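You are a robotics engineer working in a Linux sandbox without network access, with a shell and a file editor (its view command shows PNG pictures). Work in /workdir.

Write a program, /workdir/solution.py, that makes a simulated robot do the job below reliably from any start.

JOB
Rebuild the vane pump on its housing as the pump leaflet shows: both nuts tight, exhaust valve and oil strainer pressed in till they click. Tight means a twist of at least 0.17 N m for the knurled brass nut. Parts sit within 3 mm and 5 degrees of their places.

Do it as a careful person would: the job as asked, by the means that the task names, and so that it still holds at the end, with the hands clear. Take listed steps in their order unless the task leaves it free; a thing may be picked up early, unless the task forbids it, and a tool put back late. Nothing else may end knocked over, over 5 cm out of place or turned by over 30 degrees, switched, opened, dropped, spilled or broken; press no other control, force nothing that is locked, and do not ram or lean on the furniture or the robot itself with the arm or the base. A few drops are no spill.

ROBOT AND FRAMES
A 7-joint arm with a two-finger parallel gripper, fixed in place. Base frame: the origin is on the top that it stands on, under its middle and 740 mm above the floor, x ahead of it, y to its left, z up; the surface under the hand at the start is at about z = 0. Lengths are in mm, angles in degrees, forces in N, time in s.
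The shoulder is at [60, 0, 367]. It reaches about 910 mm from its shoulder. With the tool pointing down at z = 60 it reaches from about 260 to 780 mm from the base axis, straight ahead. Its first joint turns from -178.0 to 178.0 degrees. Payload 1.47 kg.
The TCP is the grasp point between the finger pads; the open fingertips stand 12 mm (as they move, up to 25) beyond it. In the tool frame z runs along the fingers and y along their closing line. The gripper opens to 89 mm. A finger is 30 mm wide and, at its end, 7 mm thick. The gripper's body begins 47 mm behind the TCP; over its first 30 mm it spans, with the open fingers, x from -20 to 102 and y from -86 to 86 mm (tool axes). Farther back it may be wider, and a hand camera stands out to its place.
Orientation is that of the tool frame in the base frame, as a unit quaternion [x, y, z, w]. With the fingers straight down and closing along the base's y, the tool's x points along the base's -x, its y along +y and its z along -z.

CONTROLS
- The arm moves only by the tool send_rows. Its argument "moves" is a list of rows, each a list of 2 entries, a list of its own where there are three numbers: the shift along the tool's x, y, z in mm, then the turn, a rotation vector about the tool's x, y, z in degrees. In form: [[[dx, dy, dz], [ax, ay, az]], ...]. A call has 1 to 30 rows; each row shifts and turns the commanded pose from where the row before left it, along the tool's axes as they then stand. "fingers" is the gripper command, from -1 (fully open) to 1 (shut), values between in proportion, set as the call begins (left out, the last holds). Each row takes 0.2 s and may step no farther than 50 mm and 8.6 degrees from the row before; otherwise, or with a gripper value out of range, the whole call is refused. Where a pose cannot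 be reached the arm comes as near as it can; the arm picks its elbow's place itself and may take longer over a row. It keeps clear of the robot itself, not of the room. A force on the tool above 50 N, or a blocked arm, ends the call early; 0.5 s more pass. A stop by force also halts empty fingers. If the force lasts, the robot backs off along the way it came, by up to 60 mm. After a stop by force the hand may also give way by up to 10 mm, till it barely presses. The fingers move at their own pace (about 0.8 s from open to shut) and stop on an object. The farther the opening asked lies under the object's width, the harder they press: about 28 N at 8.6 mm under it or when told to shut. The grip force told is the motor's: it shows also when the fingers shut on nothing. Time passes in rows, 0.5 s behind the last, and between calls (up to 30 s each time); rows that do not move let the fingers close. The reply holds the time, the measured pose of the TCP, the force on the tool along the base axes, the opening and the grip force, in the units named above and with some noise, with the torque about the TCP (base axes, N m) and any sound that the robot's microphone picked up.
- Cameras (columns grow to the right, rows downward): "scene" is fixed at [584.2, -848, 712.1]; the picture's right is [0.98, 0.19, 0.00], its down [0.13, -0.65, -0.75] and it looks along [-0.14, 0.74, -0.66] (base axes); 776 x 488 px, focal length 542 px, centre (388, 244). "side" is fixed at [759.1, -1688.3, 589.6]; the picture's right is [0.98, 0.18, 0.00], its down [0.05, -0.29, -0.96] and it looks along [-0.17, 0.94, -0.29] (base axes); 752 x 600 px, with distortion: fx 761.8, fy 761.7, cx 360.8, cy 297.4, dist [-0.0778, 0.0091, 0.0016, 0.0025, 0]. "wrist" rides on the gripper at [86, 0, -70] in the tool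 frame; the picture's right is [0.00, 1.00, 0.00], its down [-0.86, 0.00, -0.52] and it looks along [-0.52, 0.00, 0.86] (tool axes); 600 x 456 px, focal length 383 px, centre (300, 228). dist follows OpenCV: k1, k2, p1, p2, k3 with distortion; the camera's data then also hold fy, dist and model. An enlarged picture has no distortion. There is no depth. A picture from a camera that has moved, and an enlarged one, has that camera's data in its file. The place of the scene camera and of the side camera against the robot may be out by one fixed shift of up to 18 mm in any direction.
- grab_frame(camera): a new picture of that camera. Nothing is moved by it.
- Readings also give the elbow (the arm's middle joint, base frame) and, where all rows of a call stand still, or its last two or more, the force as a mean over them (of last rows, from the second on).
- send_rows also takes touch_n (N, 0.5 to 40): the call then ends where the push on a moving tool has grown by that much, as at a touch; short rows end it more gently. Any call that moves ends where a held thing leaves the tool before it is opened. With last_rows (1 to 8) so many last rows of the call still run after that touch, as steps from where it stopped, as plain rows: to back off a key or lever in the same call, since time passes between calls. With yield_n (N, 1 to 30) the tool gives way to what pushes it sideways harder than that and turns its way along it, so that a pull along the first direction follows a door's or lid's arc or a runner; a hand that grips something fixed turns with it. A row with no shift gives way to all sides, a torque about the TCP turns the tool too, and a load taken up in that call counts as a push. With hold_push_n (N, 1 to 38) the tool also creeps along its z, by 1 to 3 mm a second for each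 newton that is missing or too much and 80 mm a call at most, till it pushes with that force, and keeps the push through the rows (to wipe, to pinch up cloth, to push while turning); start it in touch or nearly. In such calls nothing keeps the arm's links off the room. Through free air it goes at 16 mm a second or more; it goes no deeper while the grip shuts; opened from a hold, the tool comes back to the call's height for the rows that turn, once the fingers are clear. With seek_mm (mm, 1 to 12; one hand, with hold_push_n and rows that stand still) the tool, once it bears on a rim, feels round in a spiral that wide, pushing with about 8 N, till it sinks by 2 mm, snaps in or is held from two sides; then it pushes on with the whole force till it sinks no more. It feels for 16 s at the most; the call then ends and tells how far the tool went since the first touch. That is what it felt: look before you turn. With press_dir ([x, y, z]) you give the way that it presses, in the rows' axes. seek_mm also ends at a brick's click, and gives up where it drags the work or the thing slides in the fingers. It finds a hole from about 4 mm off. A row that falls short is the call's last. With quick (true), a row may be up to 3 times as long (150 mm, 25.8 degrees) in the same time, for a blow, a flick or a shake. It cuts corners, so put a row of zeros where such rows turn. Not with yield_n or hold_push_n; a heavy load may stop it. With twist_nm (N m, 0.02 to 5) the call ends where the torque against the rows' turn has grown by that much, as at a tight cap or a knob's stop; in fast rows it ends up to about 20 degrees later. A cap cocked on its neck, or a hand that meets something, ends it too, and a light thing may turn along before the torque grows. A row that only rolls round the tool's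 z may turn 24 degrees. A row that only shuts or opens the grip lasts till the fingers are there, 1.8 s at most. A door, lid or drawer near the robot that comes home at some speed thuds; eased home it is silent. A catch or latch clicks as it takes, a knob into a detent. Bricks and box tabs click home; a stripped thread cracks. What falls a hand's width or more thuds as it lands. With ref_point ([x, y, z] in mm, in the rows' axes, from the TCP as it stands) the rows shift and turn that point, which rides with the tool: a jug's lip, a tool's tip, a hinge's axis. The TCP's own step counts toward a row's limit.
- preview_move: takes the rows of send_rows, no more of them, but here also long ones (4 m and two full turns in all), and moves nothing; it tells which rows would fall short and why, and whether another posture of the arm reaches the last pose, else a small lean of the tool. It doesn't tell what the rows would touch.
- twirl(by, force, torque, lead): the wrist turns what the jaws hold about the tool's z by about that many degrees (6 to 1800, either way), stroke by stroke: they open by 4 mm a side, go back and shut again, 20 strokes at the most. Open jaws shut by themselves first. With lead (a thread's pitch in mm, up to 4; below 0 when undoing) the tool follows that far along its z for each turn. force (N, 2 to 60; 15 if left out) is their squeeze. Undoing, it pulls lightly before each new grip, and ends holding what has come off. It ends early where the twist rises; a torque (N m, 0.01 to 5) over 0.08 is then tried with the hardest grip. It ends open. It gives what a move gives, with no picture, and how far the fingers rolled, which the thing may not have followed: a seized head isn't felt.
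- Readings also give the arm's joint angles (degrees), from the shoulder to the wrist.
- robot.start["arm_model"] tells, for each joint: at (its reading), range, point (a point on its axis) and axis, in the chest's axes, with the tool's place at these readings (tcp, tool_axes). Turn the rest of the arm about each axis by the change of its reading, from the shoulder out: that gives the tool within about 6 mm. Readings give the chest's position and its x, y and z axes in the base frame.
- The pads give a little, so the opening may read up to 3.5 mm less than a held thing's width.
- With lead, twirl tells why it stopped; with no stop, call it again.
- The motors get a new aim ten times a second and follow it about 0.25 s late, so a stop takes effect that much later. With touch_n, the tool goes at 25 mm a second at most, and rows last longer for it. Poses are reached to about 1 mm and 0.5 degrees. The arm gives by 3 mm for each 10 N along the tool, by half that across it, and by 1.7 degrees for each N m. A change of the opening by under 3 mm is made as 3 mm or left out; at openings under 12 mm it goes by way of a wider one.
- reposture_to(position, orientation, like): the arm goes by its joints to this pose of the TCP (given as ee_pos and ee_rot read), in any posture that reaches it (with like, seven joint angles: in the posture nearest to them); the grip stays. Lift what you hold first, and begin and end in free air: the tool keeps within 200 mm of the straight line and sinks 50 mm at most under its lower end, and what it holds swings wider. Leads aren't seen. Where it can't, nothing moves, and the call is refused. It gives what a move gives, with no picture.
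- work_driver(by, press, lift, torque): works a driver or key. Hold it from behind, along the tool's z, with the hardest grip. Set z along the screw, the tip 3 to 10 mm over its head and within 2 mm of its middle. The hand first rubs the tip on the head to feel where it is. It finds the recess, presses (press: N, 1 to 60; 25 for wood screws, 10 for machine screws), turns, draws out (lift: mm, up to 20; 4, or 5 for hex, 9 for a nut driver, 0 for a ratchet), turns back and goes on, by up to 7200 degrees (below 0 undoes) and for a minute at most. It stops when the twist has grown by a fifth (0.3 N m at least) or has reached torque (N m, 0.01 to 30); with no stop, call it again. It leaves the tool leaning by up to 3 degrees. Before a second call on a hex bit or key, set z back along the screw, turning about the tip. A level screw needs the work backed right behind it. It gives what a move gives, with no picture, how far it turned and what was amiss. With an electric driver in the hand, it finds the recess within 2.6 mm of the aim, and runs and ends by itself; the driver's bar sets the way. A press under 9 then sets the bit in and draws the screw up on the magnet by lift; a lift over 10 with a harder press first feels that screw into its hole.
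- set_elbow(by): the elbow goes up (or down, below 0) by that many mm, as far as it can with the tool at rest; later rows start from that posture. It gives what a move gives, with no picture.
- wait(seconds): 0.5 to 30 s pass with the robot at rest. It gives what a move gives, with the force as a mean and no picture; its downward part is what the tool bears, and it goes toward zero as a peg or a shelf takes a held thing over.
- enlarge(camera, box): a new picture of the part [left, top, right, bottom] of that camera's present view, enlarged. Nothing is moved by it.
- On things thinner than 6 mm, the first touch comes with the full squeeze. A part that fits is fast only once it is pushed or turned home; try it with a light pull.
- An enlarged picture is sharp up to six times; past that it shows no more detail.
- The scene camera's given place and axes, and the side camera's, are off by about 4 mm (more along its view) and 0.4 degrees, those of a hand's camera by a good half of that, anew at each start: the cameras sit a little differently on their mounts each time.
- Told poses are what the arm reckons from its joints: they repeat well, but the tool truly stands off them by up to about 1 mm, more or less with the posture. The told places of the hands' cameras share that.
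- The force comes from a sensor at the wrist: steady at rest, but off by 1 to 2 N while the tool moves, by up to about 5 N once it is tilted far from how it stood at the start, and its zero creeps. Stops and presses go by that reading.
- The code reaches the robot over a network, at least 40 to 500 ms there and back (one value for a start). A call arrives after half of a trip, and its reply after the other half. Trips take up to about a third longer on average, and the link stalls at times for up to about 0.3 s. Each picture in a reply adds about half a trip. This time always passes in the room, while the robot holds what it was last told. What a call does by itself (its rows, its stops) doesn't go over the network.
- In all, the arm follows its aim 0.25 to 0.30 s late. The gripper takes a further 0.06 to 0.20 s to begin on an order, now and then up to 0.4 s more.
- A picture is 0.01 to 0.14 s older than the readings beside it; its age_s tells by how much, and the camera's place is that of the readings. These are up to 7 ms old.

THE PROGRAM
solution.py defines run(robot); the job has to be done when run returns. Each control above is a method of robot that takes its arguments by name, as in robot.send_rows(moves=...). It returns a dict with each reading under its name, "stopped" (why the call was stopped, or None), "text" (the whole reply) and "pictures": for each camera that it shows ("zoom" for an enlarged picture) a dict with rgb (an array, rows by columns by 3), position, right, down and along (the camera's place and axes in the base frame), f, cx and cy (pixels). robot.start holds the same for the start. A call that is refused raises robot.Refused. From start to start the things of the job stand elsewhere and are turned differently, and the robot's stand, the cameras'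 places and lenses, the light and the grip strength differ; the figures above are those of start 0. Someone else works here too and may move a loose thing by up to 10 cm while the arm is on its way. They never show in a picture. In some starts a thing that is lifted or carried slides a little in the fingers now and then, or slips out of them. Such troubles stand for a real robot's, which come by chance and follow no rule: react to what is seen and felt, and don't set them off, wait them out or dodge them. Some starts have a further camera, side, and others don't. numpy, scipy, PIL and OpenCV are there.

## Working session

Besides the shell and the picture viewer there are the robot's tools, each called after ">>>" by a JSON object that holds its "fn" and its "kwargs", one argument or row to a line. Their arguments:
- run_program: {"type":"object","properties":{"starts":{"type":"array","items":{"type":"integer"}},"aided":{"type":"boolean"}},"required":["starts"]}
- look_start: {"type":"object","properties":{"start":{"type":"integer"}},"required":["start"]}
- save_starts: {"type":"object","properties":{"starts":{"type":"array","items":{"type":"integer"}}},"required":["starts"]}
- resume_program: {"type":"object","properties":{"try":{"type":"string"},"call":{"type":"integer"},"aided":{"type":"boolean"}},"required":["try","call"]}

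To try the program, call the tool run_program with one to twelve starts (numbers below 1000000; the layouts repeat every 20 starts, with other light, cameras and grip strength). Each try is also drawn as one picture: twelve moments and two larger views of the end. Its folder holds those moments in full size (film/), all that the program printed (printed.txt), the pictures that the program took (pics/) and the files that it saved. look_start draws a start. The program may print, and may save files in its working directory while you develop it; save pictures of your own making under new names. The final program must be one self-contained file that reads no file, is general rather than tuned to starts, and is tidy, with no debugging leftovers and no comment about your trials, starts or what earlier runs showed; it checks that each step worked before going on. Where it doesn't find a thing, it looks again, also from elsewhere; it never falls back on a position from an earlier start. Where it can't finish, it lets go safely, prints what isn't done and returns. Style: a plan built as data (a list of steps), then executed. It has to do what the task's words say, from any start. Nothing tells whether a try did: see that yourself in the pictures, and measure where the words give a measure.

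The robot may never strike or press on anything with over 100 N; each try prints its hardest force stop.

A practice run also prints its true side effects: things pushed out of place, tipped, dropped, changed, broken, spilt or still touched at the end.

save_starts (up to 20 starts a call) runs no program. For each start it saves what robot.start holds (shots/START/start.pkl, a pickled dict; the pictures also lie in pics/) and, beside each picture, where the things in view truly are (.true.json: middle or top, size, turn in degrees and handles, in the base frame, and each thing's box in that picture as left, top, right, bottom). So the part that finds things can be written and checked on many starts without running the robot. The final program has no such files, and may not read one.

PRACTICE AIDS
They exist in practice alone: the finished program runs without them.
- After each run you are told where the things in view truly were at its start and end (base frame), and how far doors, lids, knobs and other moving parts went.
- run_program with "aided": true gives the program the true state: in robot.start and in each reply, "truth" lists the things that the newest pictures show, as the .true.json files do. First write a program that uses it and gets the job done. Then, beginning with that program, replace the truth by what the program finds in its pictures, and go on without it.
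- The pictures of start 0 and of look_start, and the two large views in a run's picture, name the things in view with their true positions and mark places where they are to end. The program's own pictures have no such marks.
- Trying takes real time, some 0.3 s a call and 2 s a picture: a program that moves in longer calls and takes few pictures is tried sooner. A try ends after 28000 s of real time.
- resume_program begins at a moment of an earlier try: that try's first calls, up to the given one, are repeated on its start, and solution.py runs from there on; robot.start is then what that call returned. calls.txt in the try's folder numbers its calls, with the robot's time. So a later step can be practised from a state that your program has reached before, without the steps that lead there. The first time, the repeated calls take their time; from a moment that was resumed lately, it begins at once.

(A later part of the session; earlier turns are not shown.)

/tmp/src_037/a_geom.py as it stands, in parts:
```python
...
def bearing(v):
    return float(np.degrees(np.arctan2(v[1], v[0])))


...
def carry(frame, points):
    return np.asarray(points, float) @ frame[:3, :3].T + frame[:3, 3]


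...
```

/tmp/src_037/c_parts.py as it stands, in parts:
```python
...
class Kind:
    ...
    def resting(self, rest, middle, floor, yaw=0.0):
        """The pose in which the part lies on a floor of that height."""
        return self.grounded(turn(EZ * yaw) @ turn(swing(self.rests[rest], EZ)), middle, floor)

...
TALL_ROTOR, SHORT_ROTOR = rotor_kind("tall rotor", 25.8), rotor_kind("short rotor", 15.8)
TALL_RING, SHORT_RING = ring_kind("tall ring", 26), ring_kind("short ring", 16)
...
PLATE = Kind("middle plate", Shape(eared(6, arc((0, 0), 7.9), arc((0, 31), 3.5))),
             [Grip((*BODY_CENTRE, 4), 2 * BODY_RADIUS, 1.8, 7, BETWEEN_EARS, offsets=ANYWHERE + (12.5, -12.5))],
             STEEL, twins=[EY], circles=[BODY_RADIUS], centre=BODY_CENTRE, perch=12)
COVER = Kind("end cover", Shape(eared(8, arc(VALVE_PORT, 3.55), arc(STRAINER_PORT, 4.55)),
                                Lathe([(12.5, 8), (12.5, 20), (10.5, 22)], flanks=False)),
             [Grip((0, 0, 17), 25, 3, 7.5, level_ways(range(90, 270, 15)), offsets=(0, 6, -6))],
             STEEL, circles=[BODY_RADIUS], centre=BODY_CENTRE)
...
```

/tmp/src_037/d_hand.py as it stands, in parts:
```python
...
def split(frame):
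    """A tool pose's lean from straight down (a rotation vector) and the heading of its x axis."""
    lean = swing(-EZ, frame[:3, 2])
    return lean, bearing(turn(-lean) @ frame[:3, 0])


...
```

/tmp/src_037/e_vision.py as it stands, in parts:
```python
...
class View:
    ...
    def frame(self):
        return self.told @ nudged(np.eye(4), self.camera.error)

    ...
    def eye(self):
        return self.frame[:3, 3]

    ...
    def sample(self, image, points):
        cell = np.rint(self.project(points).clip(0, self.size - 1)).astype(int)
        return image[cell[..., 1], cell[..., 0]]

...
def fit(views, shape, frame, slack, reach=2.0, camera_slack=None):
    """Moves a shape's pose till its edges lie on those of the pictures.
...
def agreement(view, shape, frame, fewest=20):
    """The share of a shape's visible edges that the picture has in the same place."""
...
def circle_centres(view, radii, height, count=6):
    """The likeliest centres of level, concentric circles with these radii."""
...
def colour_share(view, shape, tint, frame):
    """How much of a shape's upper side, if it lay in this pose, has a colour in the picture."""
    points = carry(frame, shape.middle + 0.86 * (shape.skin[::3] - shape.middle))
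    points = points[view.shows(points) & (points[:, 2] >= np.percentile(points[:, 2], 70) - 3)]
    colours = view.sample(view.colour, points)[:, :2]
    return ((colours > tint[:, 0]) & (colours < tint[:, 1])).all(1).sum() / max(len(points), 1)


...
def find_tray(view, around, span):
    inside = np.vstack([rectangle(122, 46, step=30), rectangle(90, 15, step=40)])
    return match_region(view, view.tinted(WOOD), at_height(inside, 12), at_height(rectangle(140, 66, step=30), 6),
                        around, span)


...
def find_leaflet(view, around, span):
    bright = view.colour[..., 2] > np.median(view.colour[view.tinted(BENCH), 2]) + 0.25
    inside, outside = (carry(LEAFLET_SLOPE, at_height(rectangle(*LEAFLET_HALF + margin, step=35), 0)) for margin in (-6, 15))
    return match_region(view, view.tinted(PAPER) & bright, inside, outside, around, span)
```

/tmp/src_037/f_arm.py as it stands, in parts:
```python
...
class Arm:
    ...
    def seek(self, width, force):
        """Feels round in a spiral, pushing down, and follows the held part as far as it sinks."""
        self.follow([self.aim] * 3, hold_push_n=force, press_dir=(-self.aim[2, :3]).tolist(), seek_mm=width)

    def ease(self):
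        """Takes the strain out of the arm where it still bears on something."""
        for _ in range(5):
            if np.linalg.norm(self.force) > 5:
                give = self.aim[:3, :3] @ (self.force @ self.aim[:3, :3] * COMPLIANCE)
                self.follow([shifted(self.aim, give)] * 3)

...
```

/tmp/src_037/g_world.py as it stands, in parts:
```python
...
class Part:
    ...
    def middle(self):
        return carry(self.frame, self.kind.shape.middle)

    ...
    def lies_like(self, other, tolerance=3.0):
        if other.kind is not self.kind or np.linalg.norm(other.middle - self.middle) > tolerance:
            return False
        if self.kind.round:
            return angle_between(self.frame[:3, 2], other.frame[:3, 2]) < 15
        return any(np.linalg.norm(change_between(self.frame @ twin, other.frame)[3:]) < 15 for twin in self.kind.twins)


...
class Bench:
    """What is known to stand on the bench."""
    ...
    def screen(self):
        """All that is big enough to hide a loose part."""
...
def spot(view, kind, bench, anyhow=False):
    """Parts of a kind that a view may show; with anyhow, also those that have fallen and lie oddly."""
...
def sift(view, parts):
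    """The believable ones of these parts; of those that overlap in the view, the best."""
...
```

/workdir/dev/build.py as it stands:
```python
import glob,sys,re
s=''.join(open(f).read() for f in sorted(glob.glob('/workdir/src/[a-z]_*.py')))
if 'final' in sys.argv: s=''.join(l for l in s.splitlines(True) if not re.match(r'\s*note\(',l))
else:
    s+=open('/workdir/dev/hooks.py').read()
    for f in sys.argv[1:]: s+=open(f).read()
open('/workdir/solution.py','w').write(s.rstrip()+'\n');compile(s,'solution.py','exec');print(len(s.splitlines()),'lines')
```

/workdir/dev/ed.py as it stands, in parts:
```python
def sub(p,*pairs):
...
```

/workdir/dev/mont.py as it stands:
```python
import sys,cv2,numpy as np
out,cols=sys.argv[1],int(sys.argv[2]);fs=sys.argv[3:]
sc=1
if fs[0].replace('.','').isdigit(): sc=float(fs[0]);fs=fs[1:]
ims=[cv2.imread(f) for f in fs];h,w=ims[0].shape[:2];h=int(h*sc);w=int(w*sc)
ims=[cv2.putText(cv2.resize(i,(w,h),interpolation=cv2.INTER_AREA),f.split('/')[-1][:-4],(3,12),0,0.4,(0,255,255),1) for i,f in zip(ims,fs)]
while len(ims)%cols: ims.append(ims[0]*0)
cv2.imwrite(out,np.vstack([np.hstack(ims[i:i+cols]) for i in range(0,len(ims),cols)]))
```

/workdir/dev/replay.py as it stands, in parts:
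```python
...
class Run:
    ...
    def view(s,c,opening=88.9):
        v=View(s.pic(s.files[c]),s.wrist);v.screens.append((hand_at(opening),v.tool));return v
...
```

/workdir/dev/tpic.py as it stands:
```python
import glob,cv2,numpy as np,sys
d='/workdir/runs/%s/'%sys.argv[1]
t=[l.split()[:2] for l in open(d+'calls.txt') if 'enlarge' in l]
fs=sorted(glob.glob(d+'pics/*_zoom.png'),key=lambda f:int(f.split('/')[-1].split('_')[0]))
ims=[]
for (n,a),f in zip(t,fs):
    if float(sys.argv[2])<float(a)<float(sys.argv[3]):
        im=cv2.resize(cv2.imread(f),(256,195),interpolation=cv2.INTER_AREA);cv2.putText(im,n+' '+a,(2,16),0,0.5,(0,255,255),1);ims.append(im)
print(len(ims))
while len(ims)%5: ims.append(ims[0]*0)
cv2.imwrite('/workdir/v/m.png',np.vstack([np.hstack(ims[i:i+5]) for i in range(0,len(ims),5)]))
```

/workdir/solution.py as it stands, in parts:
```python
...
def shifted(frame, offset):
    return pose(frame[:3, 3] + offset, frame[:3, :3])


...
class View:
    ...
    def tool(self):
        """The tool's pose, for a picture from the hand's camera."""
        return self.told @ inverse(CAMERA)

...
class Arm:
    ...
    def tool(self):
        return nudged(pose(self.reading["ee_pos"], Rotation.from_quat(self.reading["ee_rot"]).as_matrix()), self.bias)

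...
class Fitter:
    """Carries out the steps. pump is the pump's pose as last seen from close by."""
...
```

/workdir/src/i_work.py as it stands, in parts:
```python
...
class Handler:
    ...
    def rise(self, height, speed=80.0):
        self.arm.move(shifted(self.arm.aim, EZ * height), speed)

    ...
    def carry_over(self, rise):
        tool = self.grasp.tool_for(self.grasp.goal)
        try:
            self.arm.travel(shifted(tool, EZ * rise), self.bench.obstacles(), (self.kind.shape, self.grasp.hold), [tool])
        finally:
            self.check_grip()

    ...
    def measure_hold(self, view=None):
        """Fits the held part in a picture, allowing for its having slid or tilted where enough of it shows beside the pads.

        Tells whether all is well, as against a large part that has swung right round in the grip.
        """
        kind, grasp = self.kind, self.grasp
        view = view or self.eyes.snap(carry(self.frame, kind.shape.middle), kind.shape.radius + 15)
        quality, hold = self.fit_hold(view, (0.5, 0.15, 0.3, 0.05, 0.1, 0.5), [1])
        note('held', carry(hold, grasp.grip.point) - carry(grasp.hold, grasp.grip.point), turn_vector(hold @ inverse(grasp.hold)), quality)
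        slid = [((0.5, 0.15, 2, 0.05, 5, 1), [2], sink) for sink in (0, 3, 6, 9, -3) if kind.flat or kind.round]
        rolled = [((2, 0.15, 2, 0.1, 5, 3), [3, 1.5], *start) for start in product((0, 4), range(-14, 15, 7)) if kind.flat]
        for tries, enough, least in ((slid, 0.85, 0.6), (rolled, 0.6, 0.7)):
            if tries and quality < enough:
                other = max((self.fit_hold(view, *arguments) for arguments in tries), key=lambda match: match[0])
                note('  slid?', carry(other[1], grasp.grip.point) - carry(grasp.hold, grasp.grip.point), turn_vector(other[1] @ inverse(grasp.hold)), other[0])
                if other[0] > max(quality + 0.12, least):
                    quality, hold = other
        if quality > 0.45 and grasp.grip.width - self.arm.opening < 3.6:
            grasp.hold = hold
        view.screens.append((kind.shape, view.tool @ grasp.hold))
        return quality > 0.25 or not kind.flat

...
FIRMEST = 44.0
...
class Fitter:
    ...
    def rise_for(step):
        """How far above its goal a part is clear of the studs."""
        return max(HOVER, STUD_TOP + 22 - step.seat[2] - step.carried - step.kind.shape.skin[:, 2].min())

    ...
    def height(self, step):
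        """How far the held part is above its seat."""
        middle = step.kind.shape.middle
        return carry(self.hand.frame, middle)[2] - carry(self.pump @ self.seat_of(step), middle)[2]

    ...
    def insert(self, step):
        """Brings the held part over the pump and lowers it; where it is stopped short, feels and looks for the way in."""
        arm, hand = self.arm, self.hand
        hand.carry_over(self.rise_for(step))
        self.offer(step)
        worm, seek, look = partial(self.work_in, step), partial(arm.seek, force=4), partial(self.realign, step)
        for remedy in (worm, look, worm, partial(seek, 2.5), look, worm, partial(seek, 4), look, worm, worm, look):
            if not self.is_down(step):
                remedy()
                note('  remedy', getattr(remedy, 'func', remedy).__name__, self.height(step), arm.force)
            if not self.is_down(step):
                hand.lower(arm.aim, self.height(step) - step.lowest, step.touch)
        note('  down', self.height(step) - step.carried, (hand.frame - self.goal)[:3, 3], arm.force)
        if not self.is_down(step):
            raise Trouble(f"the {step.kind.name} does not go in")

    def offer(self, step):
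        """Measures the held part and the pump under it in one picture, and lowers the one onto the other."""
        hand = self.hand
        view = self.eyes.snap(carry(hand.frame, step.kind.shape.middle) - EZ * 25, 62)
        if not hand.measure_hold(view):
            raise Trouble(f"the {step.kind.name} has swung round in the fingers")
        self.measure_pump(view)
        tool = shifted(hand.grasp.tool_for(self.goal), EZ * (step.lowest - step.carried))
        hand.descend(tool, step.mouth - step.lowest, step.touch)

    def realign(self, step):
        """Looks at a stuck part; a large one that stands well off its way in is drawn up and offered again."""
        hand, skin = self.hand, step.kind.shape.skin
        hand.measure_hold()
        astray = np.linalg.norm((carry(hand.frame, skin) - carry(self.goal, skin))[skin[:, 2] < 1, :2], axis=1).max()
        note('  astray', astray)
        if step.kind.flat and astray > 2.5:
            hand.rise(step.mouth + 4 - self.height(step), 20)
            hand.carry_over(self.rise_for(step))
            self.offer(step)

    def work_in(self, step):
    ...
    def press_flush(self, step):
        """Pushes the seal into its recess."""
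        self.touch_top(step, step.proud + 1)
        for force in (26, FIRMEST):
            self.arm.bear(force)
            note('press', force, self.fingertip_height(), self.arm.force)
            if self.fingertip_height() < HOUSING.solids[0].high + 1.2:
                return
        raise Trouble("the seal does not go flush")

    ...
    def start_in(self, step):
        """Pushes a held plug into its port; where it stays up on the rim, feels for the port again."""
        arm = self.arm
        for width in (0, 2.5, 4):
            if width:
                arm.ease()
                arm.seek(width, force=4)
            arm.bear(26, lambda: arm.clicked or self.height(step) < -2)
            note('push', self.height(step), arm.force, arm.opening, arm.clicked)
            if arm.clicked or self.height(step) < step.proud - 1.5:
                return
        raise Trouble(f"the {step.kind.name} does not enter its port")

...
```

```bash
cd /workdir && sed -n 438,512p runs/039_start146/log.txt | grep -v "   -> " | cut -c1-130 | awk 'NR<16 || NR>48'; sed -n '/def worm/,/def seek/p' src/f_arm.py
```

```text
[532 1418s] held [-0.38  0.07 -0.11] [-0. -0. -0.] 0.68
[532 1418s]   slid? [ 0.08  0.11 -0.46] [ 0.   -2.22  0.09] 0.8
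[532 1418s] pump [-0.22  0.2   0.4 ] 0.2 0.7
[534 1423s]   lower [0.44 0.78 3.91] [0.  0.3 0.4] True
[535 1424s]     worm [0.1 0.  0. ] [-0.27 -0.77 -1.  ] [-0.4 -0.8  3. ]
[536 1426s]     worm [0.  0.1 0. ] [-0.36 -0.94 -2.  ] [ 0.5 -0.3  4.4]
[537 1427s]     worm [0.  0.3 0. ] [-0.25 -1.01 -3.  ] [-0.2 -1.1  7.2]
[538 1428s]     worm [0.1 0.4 0. ] [-0.29 -1.25 -4.  ] [-1.9 -0.8  9.4]
[539 1429s]     worm [ 0.1  0.7 -0.1] [-0.71 -1.43 -5.  ] [-0.1 -1.3 11.3]
[540 1430s]     worm [ 0.1  0.8 -0.1] [-0.73 -1.71 -5.93] [-1.9 -1.3 14.1]
[541 1432s]     worm [ 0.2  0.8 -0.1] [-1.15 -2.   -6.15] [-1.8 -1.5 14. ]
[542 1433s]     worm [ 0.1  0.7 -0.1] [-1.55 -2.33 -6.4 ] [-0.8 -0.4 13.1]
[542 1433s]   remedy work_in 7.24 [-0.8 -0.4 13.1]
[544 1434s] held [-0.14  0.11 -0.13] [-0.    0.   -0.01] 0.9
[544 1434s]   astray 1.09
[574 1511s]   > send_rows the tool went since the first touch: [-2.3, 2.7, 1.5]
[575 1513s]     bear [ 0.   0.2 -0.8] [ 0.32 -0.18 -2.5 ] [ 1.5 -3.7 11.5] 11.6
[576 1514s]     bear [ 0.1  0.2 -1.3] [ 0.5  -0.72 -5.  ] [-1.2 -4.1 15.8] 11.6
[577 1516s]     bear [-0.1  0.2 -2.4] [ 0.31 -1.32 -7.24] [-0.9 -3.4 16.8] 11.6
[578 1518s]     bear [-0.1  0.  -3.1] [ 0.25 -1.82 -9.27] [-1.5 -4.7 21.2] 11.6
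[579 1519s]     bear [-0.1 -0.1 -3.5] [  0.12  -2.39 -10.32] [-2.5 -3.4 23.4] 11.6
[580 1521s]     bear [-0.1 -0.1 -3.5] [ -0.13  -2.75 -10.9 ] [-2.5 -3.3 23.3] 11.6
[581 1522s]     bear [-0.1 -0.1 -3.5] [ -0.38  -3.09 -11.49] [-2.6 -3.6 24.3] 11.6
[581 1522s] push 2.19 [-2.6 -3.6 24.3] 11.6 False
[592 1542s]     bear [0.5 0.8 0. ] [-0.47  0.09 -2.5 ] [ 0.3 -0.9  4.5] 0.0
[593 1543s]     bear [1.4 1.6 0. ] [-0.68 -0.42 -5.  ] [ 1.1 -0.7  9.8] 0.0
[594 1545s]     bear [ 2.3  1.4 -0.4] [-1.25 -1.3  -7.5 ] [ 2.  -1.5 13.5] 0.0
[595 1546s]     bear [ 1.9  1.2 -1. ] [ -2.16  -2.18 -10.  ] [ 1.5 -2.  17.7] 0.0
[596 1548s]     bear [ 2.1  0.8 -1.3] [ -2.93  -3.02 -12.5 ] [ 1.6 -2.5 22.1] 0.0
[597 1550s]     bear [ 1.9  1.1 -1.6] [ -3.79  -3.72 -15.  ] [ 2.  -2.7 27.8] 0.0
[598 1551s]     bear [ 2.1  1.1 -1.8] [ -4.5  -4.6 -17.5] [ 1.7 -3.1 31.8] 0.0
[599 1553s]     bear [ 2.2  1.3 -1.9] [ -5.34  -5.52 -20.  ] [ 1.2 -3.5 35.9] 0.0
[600 1554s]     bear [ 2.3  1.1 -2.1] [ -6.3   -6.59 -21.78] [ 2.  -3.2 39.1] 0.0
[601 1556s]     bear [ 2.4  0.8 -2.2] [ -7.21  -7.52 -22.86] [ 2.2 -2.9 40.9] 0.0
[602 1558s]     bear [ 2.3  0.7 -2.2] [ -8.15  -8.27 -23.54] [ 4.7 -3.  40.7] 0.0
[603 1560s]   > send_rows heard: snap | stopped in row 4: the force on the tool passed its limit at 50 N (the readings are from af
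[603 1560s]     bear [-2.3 -0.9 -4.7] [-2.3 -0.9 -4.7] [-0.2  0.  -0.1] 0.0
[603 1560s] press 106.64 [-0.2  0.  -0.1] True
[605 1561s] pump [ 0.08 -0.01  0.31] 0.22 0.76
[605 1561s] sight 0 [-0.45 -0.19  0.02  0.    0.   -0.  ] 0.83 1.0
[606 1564s] real 2415 cpu 84 pics 94
    def worm(self, force, twist=np.eye(4)):
        """Pushes down in small steps, each with a twist, and gives way to the side, as a chamfer leads, till the tool sinks."""
        start = self.tool
        for _ in range(8):
            step = (0.22 * self.force * (1, 1, 0)).clip(-0.7, 0.7) - EZ * np.clip(0.25 * (force - self.force[2]), -1, 1)
            arrived = self.follow([shifted(twist @ self.aim, step)] * 2)
            note('    worm', (self.tool - start)[:3, 3], (self.aim - start)[:3, 3], self.force)
            if not arrived or (start - self.tool)[2, 3] > 1.5 and self.force[2] < force - 2.5:
                return

    def seek(self, width, force):
```

```bash
cd /workdir && cat > /tmp/v1.py <<'E'
import glob,re,numpy as np
np.set_printoptions(precision=2,suppress=True,linewidth=200)
num=lambda s:[float(x) for x in re.findall(r'-?\d+\.?\d*(?:e-?\d+)?',s.split('s]',1)[1])]
for name in ('exhaust valve','oil strainer'):
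  S=[];print(name)
  for f in sorted(glob.glob('runs/0[23]*/log.txt')):
    t=open(f).read()
    if '===== '+name not in t: continue
    L=t.split('===== '+name)[1].split('=====')[0].split('\n')[1:]
    g=[i for i,l in enumerate(L) if 's] grasp' in l]
    if not g: continue
    L2=L[g[-1]:]
    lo=[i for i,l in enumerate(L2) if ' lower ' in l]
    if not lo: continue
    pre=L2[:lo[0]+1]
    held=[num(l) for l in pre if 's] held' in l][0]; sl=[num(l) for l in pre if 'slid?' in l]
    sg=[num(l) for l in L2 if 'sight 0' in l]
    if sg:S.append(sg[-1][1:3])
    if f>'runs/025' and name[0]=='e': print(f[5:-8],num(L2[0])[1:],'held',held[0],held[-1],'slid',[(s[0],s[4],s[-1]) for s in sl],'low',num(pre[-1])[2],'rem',sum('remedy' in l for l in L2))
  S=np.array(S);print(len(S),S.mean(0),S.std(0))
E
python3 /tmp/v1.py | cut -c1-170
```

```text
exhaust valve
025_start39 [4.0, 0.0, 18.92, 32.0, -79.85, 10.3, -134.9] held -0.21 0.77 slid [(0.01, -2.46, 0.92)] low 2.84 rem 1
025_start42 [0.0, 0.0, 18.92, 40.0, 22.35, 2.3, -44.99] held -0.27 0.5 slid [(-0.4, -5.3, 0.97)] low 2.92 rem 1
025_start46 [4.0, 0.0, 18.92, 32.0, 40.32, 10.3, -44.66] held -0.59 0.73 slid [(0.12, -2.7, 0.96)] low 3.67 rem 1
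025_start47 [4.0, 0.0, 18.92, 32.0, -98.62, 10.3, -135.27] held -0.19 0.84 slid [(-0.09, -0.95, 0.94)] low 2.29 rem 0
025_start52 [0.0, 0.0, 18.92, 40.0, -20.29, 2.3, -44.9] held -0.42 0.74 slid [(-0.08, -5.27, 0.86)] low 2.95 rem 4
025_start53 [0.0, 0.0, 18.92, 40.0, 99.26, 2.3, -90.05] held -0.6 0.72 slid [(-0.36, -4.82, 0.83)] low 3.84 rem 1
025_start57 [0.0, 0.0, 18.92, 24.0, -80.62, 18.3, -135.13] held -0.26 0.69 slid [(0.53, -1.12, 0.79)] low 2.04 rem 0
026_start58 [0.0, 0.0, 18.92, 40.0, -40.04, 2.3, -89.66] held 0.02 0.63 slid [(-0.04, -4.87, 0.88)] low 2.95 rem 1
026_start60 [0.0, 0.0, 18.92, 40.0, -6.66, 2.3, -90.05] held -0.05 0.74 slid [(-0.09, -4.15, 0.84)] low 4.73 rem 3
026_start61 [4.0, 0.0, 18.92, 32.0, -61.7, 10.3, -90.02] held -0.54 0.75 slid [(0.09, -3.15, 0.92)] low 3.49 rem 1
026_start63 [0.0, 0.0, 18.92, 16.0, 2.27, 26.3, 60.24] held -0.87 0.72 slid [(-0.49, -0.51, 0.71)] low 3.12 rem 1
026_start64 [7.0, 0.0, 18.92, 32.0, 43.58, 10.3, -74.75] held 1.03 0.53 slid [(-0.28, -1.24, 0.88)] low 4.08 rem 1
026_start65 [0.0, 0.0, 18.92, 32.0, -20.5, 10.3, -89.82] held -0.17 0.44 slid [(-0.26, 1.79, 0.71)] low 4.38 rem 1
026_start68 [4.0, 0.0, 18.92, 32.0, -0.23, 10.3, -44.77] held -0.24 0.69 slid [(0.37, -2.46, 0.9)] low 4.26 rem 1
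026_start69 [0.0, 0.0, 18.92, 40.0, -40.5, 2.3, -89.95] held -0.32 0.74 slid [(-0.24, -5.1, 0.95)] low 5.6 rem 4
026_start70 [0.0, 0.0, 18.92, 24.0, -40.4, 18.3, -89.96] held -0.16 0.71 slid [(0.2, -0.75, 0.8)] low 2.04 rem 0
026_start74 [0.0, 0.0, 18.92, 40.0, -39.86, 2.3, -89.78] held -0.05 0.73 slid [(-0.14, -3.54, 0.89)] low 2.6 rem 4
026_start76 [4.0, 0.0, 18.92, 32.0, -40.53, 10.3, -90.03] held -0.32 0.65 slid [(-0.25, -2.38, 0.94)] low 3.76 rem 1
026_start77 [0.0, 0.0, 18.92, 40.0, -100.84, 2.3, -134.9] held -0.15 0.63 slid [(-0.13, -5.33, 0.97)] low 2.99 rem 1
028_start69 [0.0, 0.0, 18.92, 40.0, -60.03, 2.3, -89.95] held -0.6 0.74 slid [(-0.16, -5.6, 0.96)] low 4.02 rem 1
039_start129 [0.0, 0.0, 18.92, 40.0, -39.88, 2.3, -89.38] held -0.12 0.7 slid [(-0.11, -4.52, 0.98)] low 2.75 rem 3
039_start130 [4.0, 0.0, 18.92, 32.0, -59.95, 10.3, -89.98] held -0.2 0.65 slid [(0.4, -0.32, 0.76)] low 3.72 rem 1
039_start136 [4.0, 0.0, 18.92, 32.0, -56.04, 10.3, -89.41] held -0.27 0.73 slid [(0.6, -2.92, 0.96)] low 5.28 rem 3
039_start139 [4.0, 0.0, 18.92, 32.0, -81.95, 10.3, -134.84] held -0.28 0.67 slid [(0.09, -2.26, 0.82)] low 4.02 rem 1
039_start140 [0.0, 0.0, 18.92, 40.0, -53.85, 2.3, -89.68] held 0.03 0.51 slid [(-0.22, -5.23, 0.86)] low 2.7 rem 1
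039_start141 [4.0, 0.0, 18.92, 32.0, -79.87, 10.3, -89.72] held -0.48 0.76 slid [(0.48, -3.21, 0.94)] low 3.48 rem 3
039_start142 [0.0, 0.0, 18.92, 40.0, 18.55, 2.3, -44.79] held 0.0 0.41 slid [(-0.16, -5.3, 0.74)] low 2.57 rem 1
039_start143 [0.0, 0.0, 18.92, 40.0, -73.79, 2.3, -89.81] held 0.5 0.48 slid [(-0.03, -5.61, 0.91)] low 4.33 rem 3
039_start144 [4.0, 0.0, 18.92, 32.0, 40.42, 10.3, -90.17] held -0.17 0.69 slid [(0.42, -2.14, 0.91)] low 4.33 rem 3
039_start145 [0.0, 0.0, 18.92, 32.0, 22.33, 10.3, -89.89] held -0.38 0.68 slid [(-0.32, 0.57, 0.72)] low 3.47 rem 1
039_start146 [4.0, 0.0, 18.92, 32.0, 39.38, 10.3, -45.32] held -0.38 0.68 slid [(0.08, -2.22, 0.8)] low 3.91 rem 8
039_start147 [0.0, 0.0, 18.92, 40.0, -99.76, 2.3, -134.94] held -0.2 0.66 slid [(-0.14, -4.31, 0.89)] low 2.76 rem 1
32 [-0.27  0.09] [0.36 0.26]
oil strainer
32 [-0.4  -0.12] [0.17 0.3 ]
```

```bash
cd /workdir && cat > /tmp/e.py <<'E'
exec(open('/workdir/dev/ed.py').read())
sub('i_work.py',
('''        """Pushes the seal into its recess."""''','''        """Pushes the seal into its recess; the harder it was pushed, the more the arm's own error is allowed for."""'''),
('''        for force in (26, FIRMEST):
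''','''        for force, leeway in ((26, 1.0), (40, 2.2)):
'''),
('HOUSING.solids[0].high + 1.2:','HOUSING.solids[0].high + leeway:'))
E
python3 /tmp/e.py
for f in runs/0[23]*/log.txt; do awk -v f=${f:5:13} '/s\] grasp (oil strainer|exhaust valve|knurled nut)/{w=$6; if (w!=18&&w!=12&&w!=19.6&&w!=25&&w!=15){n=$4;p=1}} p&&/gripped/{print f,n,w,"->",$4;p=0}' $f; done; grep -n "=====\|TROUBLE\|restage\|shoved\|grasp oil" runs/039_start143/log.txt | tail -24 | cut -c1-120; sed -n 135,160p src/h_grasp.py
```

```text
025_start47/l oil 33.95 -> 33.5
025_start47/l exhaust 22.25 -> 20.8
026_start63/l oil 28.99 -> 28.1
026_start64/l oil 33.11 -> 32.8
026_start74/l exhaust 24.78 -> 23.7
039_start143/ oil 27.93 -> 18.1
039_start144/ oil 27.89 -> 17.8
039_start145/ exhaust 22.0 -> 20.4
039_start147/ oil 28.27 -> 18.4
039_start147/ exhaust 24.74 -> 23.8
75:[82 208s] ===== shaft seal
101:[119 288s] ===== tall rotor
109:[128 311s] TROUBLE the arm stopped short (stopped in row 7: the held thing left the tool; the commanded pose is now 
125:[153 367s] ===== tall ring
150:[179 433s] ===== brown vane
169:[202 489s] ===== brown vane
182:[220 533s] ===== middle plate
194:[237 573s] ===== short rotor
230:[275 644s] ===== short ring
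235:[283 664s] TROUBLE the fingers did not close on the short ring as they should
303:[474 1211s] ===== green vane
316:[493 1250s] ===== green vane
329:[511 1286s] ===== end cover
340:[527 1324s] ===== washer
351:[543 1360s] ===== washer
366:[562 1400s] ===== knurled nut
393:[592 1644s] ===== knurled nut
420:[621 1878s] ===== oil strainer
426:[626 1885s] restage 1 [1]
429:[629 1897s] grasp oil strainer 27.93 [-9.    0.   18.28] pick 24.0 -6.0 place 24.0 -46.0
432:[634 1908s] TROUBLE the fingers did not close on the oil strainer as they should
439:[648 1944s] grasp oil strainer 18 [-11.    0.   16.7] pick 56.0 -3.35 place 34.0 0.19
467:[685 2017s] ===== exhaust valve
471:[689 2021s] restage 2 [1]
        kind, rotation = self.part.kind, self.part.frame[:3, :3]
        for grips, place in product((kind.grips, list(self.rough_grips()) if kind.round else []), places):
            if self.part.tilt > 3 and not kind.round:
                yield grips, self.layings(self.part.rest, place)
            yield grips, [kind.grounded(turn(EZ * yaw) @ rotation, place, 0.0) for yaw in range(0, 360, 20)]

    def leads_on(self, frame, places):
        """Whether the part, set down about so on the bench, could be fitted or turned further upright."""
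        later, kind = copy(self), self.part.kind
        frame = kind.as_seen(frame)
        for yaw in (-12, 12) if kind.round else (0,):
            lying = kind.grounded(turn(EZ * yaw) @ frame[:3, :3], carry(frame, kind.shape.middle), 0.0)
            later.part, later.floor = Part(kind, lying), 0.0
            if not (later.fitting_grasps() or any(later.grasps(*choice) for choice in later.turnings(places))):
                return False
        return True

    def alternatives(self, choices):
        """For each choice of grips and goals, lists of grasps that leave the part turned in different ways."""
        for grips, goals in choices:
            while grasps := self.grasps(grips, goals):
                yield grasps
                goals = [goal for goal in goals if np.linalg.norm(change_between(grasps[0].goal, goal)[3:]) > 50]

    def staging_grasps(self, places):
        """Grasps that bring the part to one of these places on the bench, from where it is easier to take."""
```

```bash
cd /workdir && sed -n 230,303p runs/039_start143/log.txt | grep -v "   -> \|straighten" | cut -c1-150; python3 dev/tpic.py 039_start143 644 720; cp v/m.png v/m1.png; python3 dev/tpic.py 039_start143 1130 1200; python3 dev/mont.py v/m2.png 1 v/m1.png v/m.png 2>/dev/null || python3 -c "
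import cv2,numpy as np
cv2.imwrite('/workdir/v/m2.png',np.vstack([cv2.imread('/workdir/v/m1.png'),cv2.imread('/workdir/v/m.png')]))"
```

```text
[275 644s] ===== short ring
[275 644s] fetch False
[278 652s] grasp short ring 81.6 [0.  0.  4.1] pick 0.0 -28.09 place 0.0 -14.9
[279 652s] hover [390.17 142.74   8.03] [-0.18  0.02  0.03] 0.82
[282 662s] gripped 72.0 0.5 [-0.4  0.2  4.2] err [0.71 0.25 1.8 ]
[283 664s] TROUBLE the fingers did not close on the short ring as they should
[286 670s] fetch False
[298 699s] noway [ 262.03 -174.89  296.82] (array([ 8.86,  1.56, -0.  ]), -80.00000000000003) [-44.36 -33.24  -0.66 150.77   5.13  69.93  32.98] [ 35.
[298 699s] noway [ 229.97 -174.89  296.82] (array([ 8.86, -1.56,  0.  ]), -100.0) [-50.79 -40.55  -0.97 155.39   6.47  71.28  46.01] [ 35.  -32.7  -5.
[305 715s]   saw end cover [627.09 -91.44  11.  ] 0 0.0 0.91
[316 750s]   saw end cover [627.57 -91.73  11.  ] 0 0.0 0.94
[362 876s] noway [ -19.87 -139.03  247.36] (array([25.11, 14.5 , -0.  ]), -59.99999999999999) [-96.94 -41.05   1.38 165.06 -15.92  80.43 -30.01] [ 49.
[369 891s] noway [-143.27  -62.27  276.29] (array([18.71,  3.3 , -0.  ]), -80.00000000000003) [-147.63  -47.46    2.52  163.65  -16.22   72.39  -59.94
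[372 903s] noway [ 412.03 -413.11  296.82] (array([-8.86,  1.56,  0.  ]), 80.0) [ -46.12   11.52   -0.98  109.4    -8.64   53.95 -122.29] [-86.6 -28.2
[372 903s] noway [ 467.22 -380.65  276.29] (array([-16.45,   9.5 ,   0.  ]), 60.00000000000002) [-33.38  17.81  -3.45 104.62 -21.34  57.2  -85.06] [-8
[372 903s] noway [ 420.73 -363.73  276.29] (array([-18.71,   3.3 ,   0.  ]), 80.0) [ -38.01    5.41   -1.9   122.62  -23.47   44.66 -104.11] [-86.6 -2
[372 903s] noway [ 442.15 -424.07  296.82] (array([-7.79,  4.5 ,  0.  ]), 60.00000000000002) [ -43.61   18.93   -1.44   98.46   -9.45   60.6  -100.48]
[372 903s] noway [ 371.27 -363.73  276.29] (array([-18.71,  -3.3 ,   0.  ]), 99.99999999999997) [ -46.89   -3.89    0.31  135.58  -18.81   33.71 -132.
[372 903s] noway [ 379.97 -413.11  296.82] (array([-8.86, -1.56,  0.  ]), 99.99999999999997) [ -50.29    6.23   -0.45  116.79   -5.75   49.16 -147.24]
[372 903s] noway [ 466.7  -444.67  296.82] (array([-5.79,  6.89,  0.  ]), 40.0) [-43.05  27.91  -1.66  84.52  -8.78  68.67 -81.25] [-86.6 -28.2 -14.4 
[372 903s] noway [ 505.11 -412.44  276.29] (array([-12.21,  14.55,   0.  ]), 39.999999999999986) [-33.44  32.64  -3.72  81.26 -17.38  71.5  -70.32] [-
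[372 903s] noway [ 490.13 -340.97  247.36] (array([-25.11,  14.5 ,   0.  ]), 60.00000000000002) [-22.68  20.85  -6.23 106.66 -32.15  57.85 -69.83] [-8
[372 903s] noway [ 428.69 -318.61  247.36] (array([-28.56,   5.04,   0.  ]), 80.0) [-29.06   4.11  -3.27 130.67 -42.18  41.56 -80.95] [-86.6 -28.2 -14
[372 903s] noway [ 482.73 -472.43  296.82] (array([-3.08,  8.46,  0.  ]), 20.00000000000001) [-44.19  38.34  -1.62  67.44  -7.33  78.09 -63.74] [-86.6
[381 927s] noway [-161.27  -38.27  276.29] (array([18.71,  3.3 , -0.  ]), -80.00000000000003) [-155.67  -46.83    2.94  163.78  -17.2    69.36  -66.75
[391 951s]   saw end cover [627.39 -91.29  11.  ] 0 0.0 0.92
[398 977s]   saw end cover [627.13 -91.91  11.  ] 0 0.0 0.91
[398 977s] noway [ -97.87 -115.03  247.36] (array([25.11, 14.5 , -0.  ]), -59.99999999999999) [-119.17  -42.29    3.01  166.84  -22.98   73.32  -47.19
[411 1030s] noway [ -19.87 -151.03  247.36] (array([25.11, 14.5 , -0.  ]), -59.99999999999999) [-96.79 -37.63   1.36 163.13 -15.98  79.06 -29.4 ] [ -2
[411 1030s] noway [ -89.27 -128.27  276.29] (array([18.71,  3.3 , -0.  ]), -80.00000000000003) [-125.66  -44.2     1.51  160.99  -12.5    77.23  -40.4
[426 1070s]   saw end cover [627.5  -92.36  11.  ] 0 0.0 0.91
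[434 1099s]   saw end cover [627.7  -91.91  11.  ] 0 0.0 0.95
[446 1141s] noway [ 32.9  190.39 247.36] (array([-9.92, 27.25,  0.  ]), 20.00000000000001) [ 74.05 -40.28  -2.57 165.48  21.7   74.49  42.88] [ -9.3  
[453 1160s]   saw short ring [333.   215.85   8.  ] 0 0.0 0.99
[456 1166s]   verify short ring [333.09 215.85   8.  ] 0 0.0 0.99 True
[456 1166s]   saw short ring [333.09 215.85   8.  ] 0 0.0 1.99
[458 1173s] grasp short ring 81.6 [0.  0.  4.1] pick 0.0 -25.82 place 0.0 -14.9
[459 1173s] hover [333.08 216.39   8.02] [-0.01  0.55  0.03] 0.78
[462 1183s] gripped 81.9 27.5 [-0.3  0.2  1. ] err [-0.3   0.73 -0.22]
[466 1190s] held [-0.28 -0.03 -0.12] [ 0.   -0.01 -0.05] 0.1
[466 1190s]   slid? [0.39 0.04 3.78] [ 0.02  1.79 -2.9 ] 0.85
[466 1190s] pump [-0.09  0.13  0.11] -0.06 0.83
[468 1199s]   lower [-0.6   0.34 17.69] [ 0.4  0.1 -0.1] True
[469 1200s]     worm [ 0.2  0.  -0.9] [ 0.51 -0.4  -1.  ] [ 0.4  0.  -0.1]
[470 1202s]     worm [ 0.2  0.  -1.9] [ 0.6 -0.4 -2. ] [ 0.3  0.2 -0.1]
[470 1202s]   remedy work_in 14.59 [ 0.3  0.2 -0.1]
[471 1206s]   down 0.39 [-0.56  0.24  0.39] [1.  0.  0.6]
[474 1211s] pump [-0.12  0.2  -0.02] -0.03 0.8
[474 1211s] sight 0 [-0.63 -0.25  0.23  0.    0.   -0.02] 0.9 1.0
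[474 1211s] ===== green vane
8
7
```

View /workdir/v/m2.png

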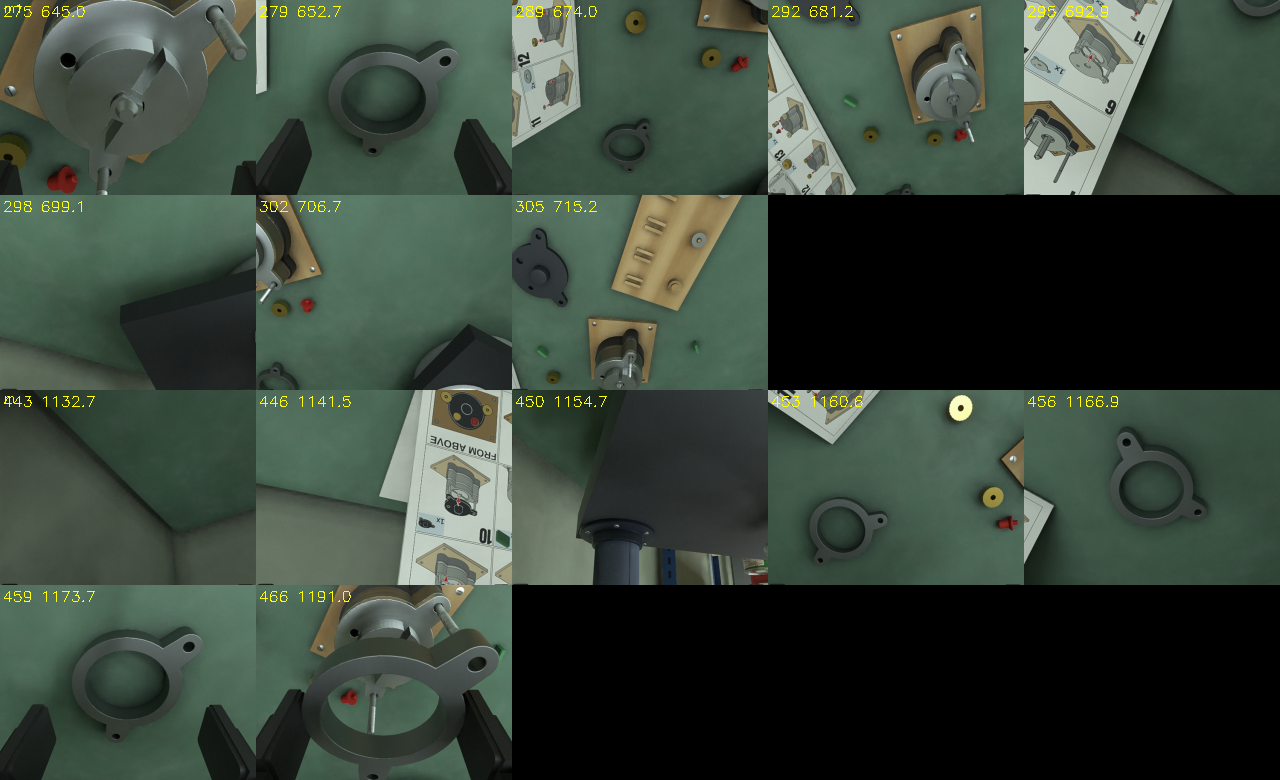

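```bash
cd /workdir; sed -n 199,250p src/e_vision.py; cat > /tmp/t2.py <<'E'
exec(open('/workdir/dev/replay.py').read())
R=Run('039_start143')
b=Bench(np.array([60,0,367.]));b.pump=R.pump;b.tray=find_tray(R.overview,R.base[:3,3],400)[0];b.leaflet=find_leaflet(R.overview,R.base[:3,3],420)[0]
v=R.view(289);v.screens.append((b.screen(),np.eye(4)))
k=SHORT_RING
print(k.circles,k.tint,np.array(circle_centres(v,k.circles,k.face[2])))
for p in spot(v,k,b,True):
    if np.linalg.norm(p.middle[:2]-(333,216))<30: print(p.middle,round(bearing(p.frame[:3,0])),round(p.quality,2),agreement(v,k.shape,p.frame),colour_share(v,k.shape,k.tint,p.frame))
f=k.resting(0,np.array([333,216,0.]),0,-58);f=fit([v],k.shape,f,(3,3,0,0,0,6));print(agreement(v,k.shape,f),colour_share(v,k.shape,k.tint,f))
pts=carry(f,k.shape.skin);pts=pts[pts[:,2]>15];print(np.percentile(v.sample(v.colour,pts),[10,50,90],axis=0), v.sample(v.colour,np.array([[333,216,0.]])))
E
python3 /tmp/t2.py
```

```text
def circle_centres(view, radii, height, count=6):
    """The likeliest centres of level, concentric circles with these radii."""
    cell = 1.0 if max(radii) > 20 else 0.6
    corners = view.ground(np.array([(0, 0), (1, 0), (0, 1), (1, 1)]) * view.size, height)[:, :2]
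    middle = view.ground(view.size / 2, height)[:2]
    low, high = np.maximum(corners.min(0), middle - 300), np.minimum(corners.max(0), middle + 300)
    plane = at_height(grid(low, high, cell), height)
    pixels = np.float32(view.project(plane))
    blur = max(0.1, 0.4 * cell * view.scale(np.append(middle, height)))
    tone = cv2.remap(cv2.GaussianBlur(view.tone, (0, 0), blur), pixels, None, cv2.INTER_LINEAR)
    gx, gy = cv2.Sobel(tone, -1, 1, 0) / 4, cv2.Sobel(tone, -1, 0, 1) / 4
    xx, yy, xy = (gx * gx).sum(2), (gy * gy).sum(2), (gx * gy).sum(2)
    weight = np.float32(cv2.erode(np.uint8(view.holds(pixels)), np.ones((3, 3))) / (xx + yy + 0.6))
    steps = np.arange(-int(max(radii) / cell) - 3, int(max(radii) / cell) + 4)
    offset = steps + 1j * steps[:, None]
    kernel = sum(np.exp(-0.5 * (abs(offset) - r / cell) ** 2) / np.sqrt(r) for r in radii)
    kernel = kernel / kernel.sum() * np.exp(2j * np.angle(offset))
    response = (cv2.filter2D((xx - yy) * weight, -1, kernel.real, borderType=cv2.BORDER_CONSTANT)
                + cv2.filter2D(2 * xy * weight, -1, kernel.imag, borderType=cv2.BORDER_CONSTANT))
    peaks = (response == ndimage.maximum_filter(response, int(max(radii) / cell))) & (response > 0.2)
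    return plane[peaks][np.argsort(-response[peaks])[:count]]


def blob_centres(view, tint, radius, count=6):
    """The centres of patches of a colour, of about the size of a part with that radius."""
    scale = view.scale(view.ground(view.size / 2))
    mask = cv2.morphologyEx(np.uint8(view.tinted(tint)), cv2.MORPH_OPEN, np.ones((int(scale) * 2 + 1,) * 2))
    _, _, stats, centres = cv2.connectedComponentsWithStats(mask)
    found = []
    for stat, centre in zip(stats[1:], centres[1:]):
        point = view.ground(centre, radius / 2)
        area = stat[cv2.CC_STAT_AREA] / (radius * view.scale(point)) ** 2
        if 0.15 < area < 6:
            found.append((abs(np.log(area / 1.7)), point))
    return [point for _, point in sorted(found, key=lambda blob: blob[0])[:count]]


def colour_share(view, shape, tint, frame):
    """How much of a shape's upper side, if it lay in this pose, has a colour in the picture."""
    points = carry(frame, shape.middle + 0.86 * (shape.skin[::3] - shape.middle))
    points = points[view.shows(points) & (points[:, 2] >= np.percentile(points[:, 2], 70) - 3)]
    colours = view.sample(view.colour, points)[:, :2]
    return ((colours > tint[:, 0]) & (colours < tint[:, 1])).all(1).sum() / max(len(points), 1)


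def match_region(view, mask, inside, outside, around, span):
    """The level pose near a point that best puts the inside points on a mask and the others off it."""
    mask = cv2.GaussianBlur(np.float32(mask), (0, 0), 1.5)
    points = np.vstack([inside, outside])
    signs = np.concatenate([np.full(len(inside), 1 / len(inside)), np.full(len(outside), -1 / len(outside))])
    best = (-1.0, np.array([*around[:2], 0.0]), 0.0)
    for reach, step, yaws in ((span, 12, np.arange(0, 360, 6)), (15, 3, np.arange(-6, 6.1, 1))):
[40.8] [[-0.03  0.42]
 [-0.1   0.45]] [[340.3  208.24  16.  ]
 [488.3  223.24  16.  ]
 [546.3  163.24  16.  ]]
[339.91 207.67   8.  ] 88 0.24 0.3215961754322052 0.9139784946236559
[347.89 199.96  24.43] 85 0.31 0.41382479667663574 0.9620253164556962
0.9604468941688538 0.989247311827957
[[0.07 0.02 4.04]
 [0.12 0.05 4.14]
 [0.18 0.08 4.2 ]] [[-0.02 -0.02  4.29]]
```

```bash
cd /workdir && cat > /tmp/t3.py <<'E'
import sys,time,inspect
exec(open('/workdir/dev/replay.py').read())
old=circle_centres
src=open('/workdir/src/e_vision.py').read();src=src[src.index('def circle_centres'):src.index('def blob_centres')]
exec(src.replace('int(max(radii) / cell))) &','int(min(13, max(radii)) / cell))) &').replace('count=6','count=9'));new=circle_centres
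name=sys.argv[1]
R=Run(name)
b=Bench(np.array([60,0,367.]));b.pump=R.pump;b.tray=find_tray(R.overview,R.base[:3,3],400)[0];b.leaflet=find_leaflet(R.overview,R.base[:3,3],420)[0]
end=int([l for l in open(R.d+'log.txt') if '=====' in l][0][1:].split()[0])
T=[0,0];N=[0,0]
for c in [c for c in R.calls[7:] if c<=end][:9]:
    v=R.view(c);v.screens.append((b.screen(),np.eye(4)));out=[]
    for i,circle_centres in enumerate((old,new)):
        t=time.process_time()
        ps=sift(v,[p for k in (TALL_RING,SHORT_RING,TALL_ROTOR,SHORT_ROTOR,PLATE,COVER) for p in spot(v,k,b,False)]);T[i]+=time.process_time()-t
        out.append([p for p in ps if np.linalg.norm((p.frame-b.pump)[:2,3])>45]);N[i]+=len(out[-1])
    for i in (0,1):
        for p in out[i]:
            if not any(p.lies_like(q) for q in out[1-i]): print(name,c,'only',('old','new')[i],p.kind.name,p.middle,round(p.quality,2))
print(name,N,np.array(T))
E
nproc; ls runs | grep ^039 | OMP_NUM_THREADS=1 OPENBLAS_NUM_THREADS=1 timeout 560 xargs -P 4 -n1 python3 /tmp/t3.py
```

```text
2
039_start136 [8, 8] [14.   20.51]
039_start139 [9, 9] [17.1  23.59]
039_start129 39 only new short ring [449.04  56.99   8.  ] 0.94
039_start129 [15, 16] [21.14 30.78]
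039_start130 41 only new short ring [363.55 125.18   8.  ] 0.92
039_start130 [13, 14] [23.   32.33]
039_start141 [6, 6] [ 9.86 12.84]
039_start140 29 only new short ring [369.67  65.09   8.  ] 0.86
039_start140 41 only new tall rotor [298.76 173.82  12.9 ] 0.87
039_start140 [9, 11] [23.54 33.36]
039_start143 47 only new short ring [390.16 141.52   8.  ] 0.9
039_start143 [13, 14] [20.94 29.89]
039_start142 26 only new short ring [234.75 345.23   8.  ] 0.85
039_start142 [15, 16] [23.35 33.  ]
039_start144 [16, 16] [22.94 30.63]
039_start146 27 only new short ring [173.88 335.57   8.  ] 0.75
039_start146 [9, 10] [12.56 16.11]
039_start145 28 only new middle plate [215.82   7.02  15.  ] 0.58
039_start145 [14, 15] [22.   32.36]
039_start147 [13, 13] [26.71 36.45]
```

```bash
cd /workdir && cat > /tmp/e.py <<'E'
exec(open('/workdir/dev/ed.py').read())
sub('e_vision.py',
('def circle_centres(view, radii, height, count=6):','def circle_centres(view, radii, height, count=8):'),
('int(max(radii) / cell))) & (response','int(min(max(radii), 13) / cell))) & (response'))
sub('i_work.py',
('''        """Pushes a held plug into its port; where it stays up on the rim, feels for the port again."""
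        arm = self.arm
        for width in (0, 2.5, 4):
            if width:
                arm.ease()
                arm.seek(width, force=4)
''','''        """Pushes a held plug into its port; where it stays up on the rim, draws it back and inserts it afresh."""
        arm = self.arm
        for again in range(3):
            if again:
                self.draw_back(step)
                self.insert(step)
'''),
('self.height(step) < step.proud - 1.5:','self.height(step) < step.proud - 0.9:'),
('''            hand.rise(step.mouth + 4 - self.height(step), 20)
            hand.carry_over(self.rise_for(step))
            self.offer(step)
''','''            self.draw_back(step)
            self.offer(step)
'''),
('''        hand.carry_over(self.rise_for(step))
        self.offer(step)
        worm''','''        self.offer(step)
        worm'''),
('''        """Brings the held part over the pump and lowers it; where it is stopped short, feels and looks for the way in."""''',
 '''        """Offers the held part to the pump; where it is stopped short, feels and looks for the way in."""'''),
('''        """Measures the held part and the pump under it in one picture, and lowers the one onto the other."""
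        hand = self.hand
''','''        """Brings the held part over the pump, measures both in one picture, and lowers the one onto the other."""
        hand = self.hand
        hand.carry_over(self.rise_for(step))
'''),
('''    def realign(self, step):
''','''    def draw_back(self, step):
        self.arm.ease()
        self.hand.rise(step.mouth + 4 - self.height(step), 20)

    def realign(self, step):
'''),
('range(-14, 15, 7)) if kind.flat]','range(-14, 15, 7))\n                  if kind.flat or kind.stemmed]'))
E
python3 /tmp/e.py; sed -n '/    def travel/,/^    def [a-z]*(self/p' src/f_arm.py | head -50; grep "===== exhaust" runs/039_start145/log.txt; n=$(grep "===== exhaust" runs/039_start145/log.txt | sed 's/\[\([0-9]*\).*/\1/'); sed -n "$((n-2)),$((n+1))p" runs/039_start145/calls.txt; dev/resume.sh 039_start145 $n
```

```text
    def travel(self, goal, obstacles, load=None, onward=()):
        """Goes to a goal by a clear way, provided the poses onward can be reached from there.

        load is the (shape, pose in the tool frame) of a held part.
        """
        joints = self.kinematics.natural(goal)
        if joints is not None and obstacles.link_room(self.kinematics.link_points(joints)) > -5:
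            obstacles = obstacles.admitting(self.kinematics.link_points(self.joints), carry(self.aim, hand_at(self.opening).corners))
            tail = [frame for a, b in zip([goal, *onward], onward) for frame in self.straight(b, 150, a)]
            clear = (frames for margin in ((16, 6) if load else (16,)) for frames in self.routes(goal, joints[6])
                     if self.is_clear(frames, obstacles, load, margin))
            for frames in islice(clear, 3):
                if self.can_follow(frames + tail):
                    self.glide(frames)
                    return self.straighten(joints, obstacles, load)
        note('noway', goal[:3, 3], split(goal), joints, self.joints)
        raise NoWay("there is no clear way for the arm")

    def straighten(self, joints, obstacles, load):
[496 1307s] ===== exhaust valve
494 1305.3 s send_rows
495 1306.8 s send_rows
496 1306.9 s enlarge
497 1308.5 s send_rows
2612 lines
```

```bash
cd /workdir && cat > /tmp/inj.sh <<'X'
cd /workdir; dev/resume.sh 039_start145 496 >/dev/null; cat >> solution.py <<E

_ins=Fitter.insert;_mp=Fitter.measure_pump;_first=[1]
def _mp2(self,view):
    _mp(self,view);self.pump=shifted(self.pump,(self.arm.tool[:3,:2]@np.array($1))*(1,1,0))
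def _ins2(self,step):
    if _first:
        _first.pop();Fitter.measure_pump=_mp2;self.offer(step);Fitter.measure_pump=_mp
    else: _ins(self,step)
Fitter.insert=_ins2
E
X
bash /tmp/inj.sh "(2.5,0)"
```

```text
(no output)
```

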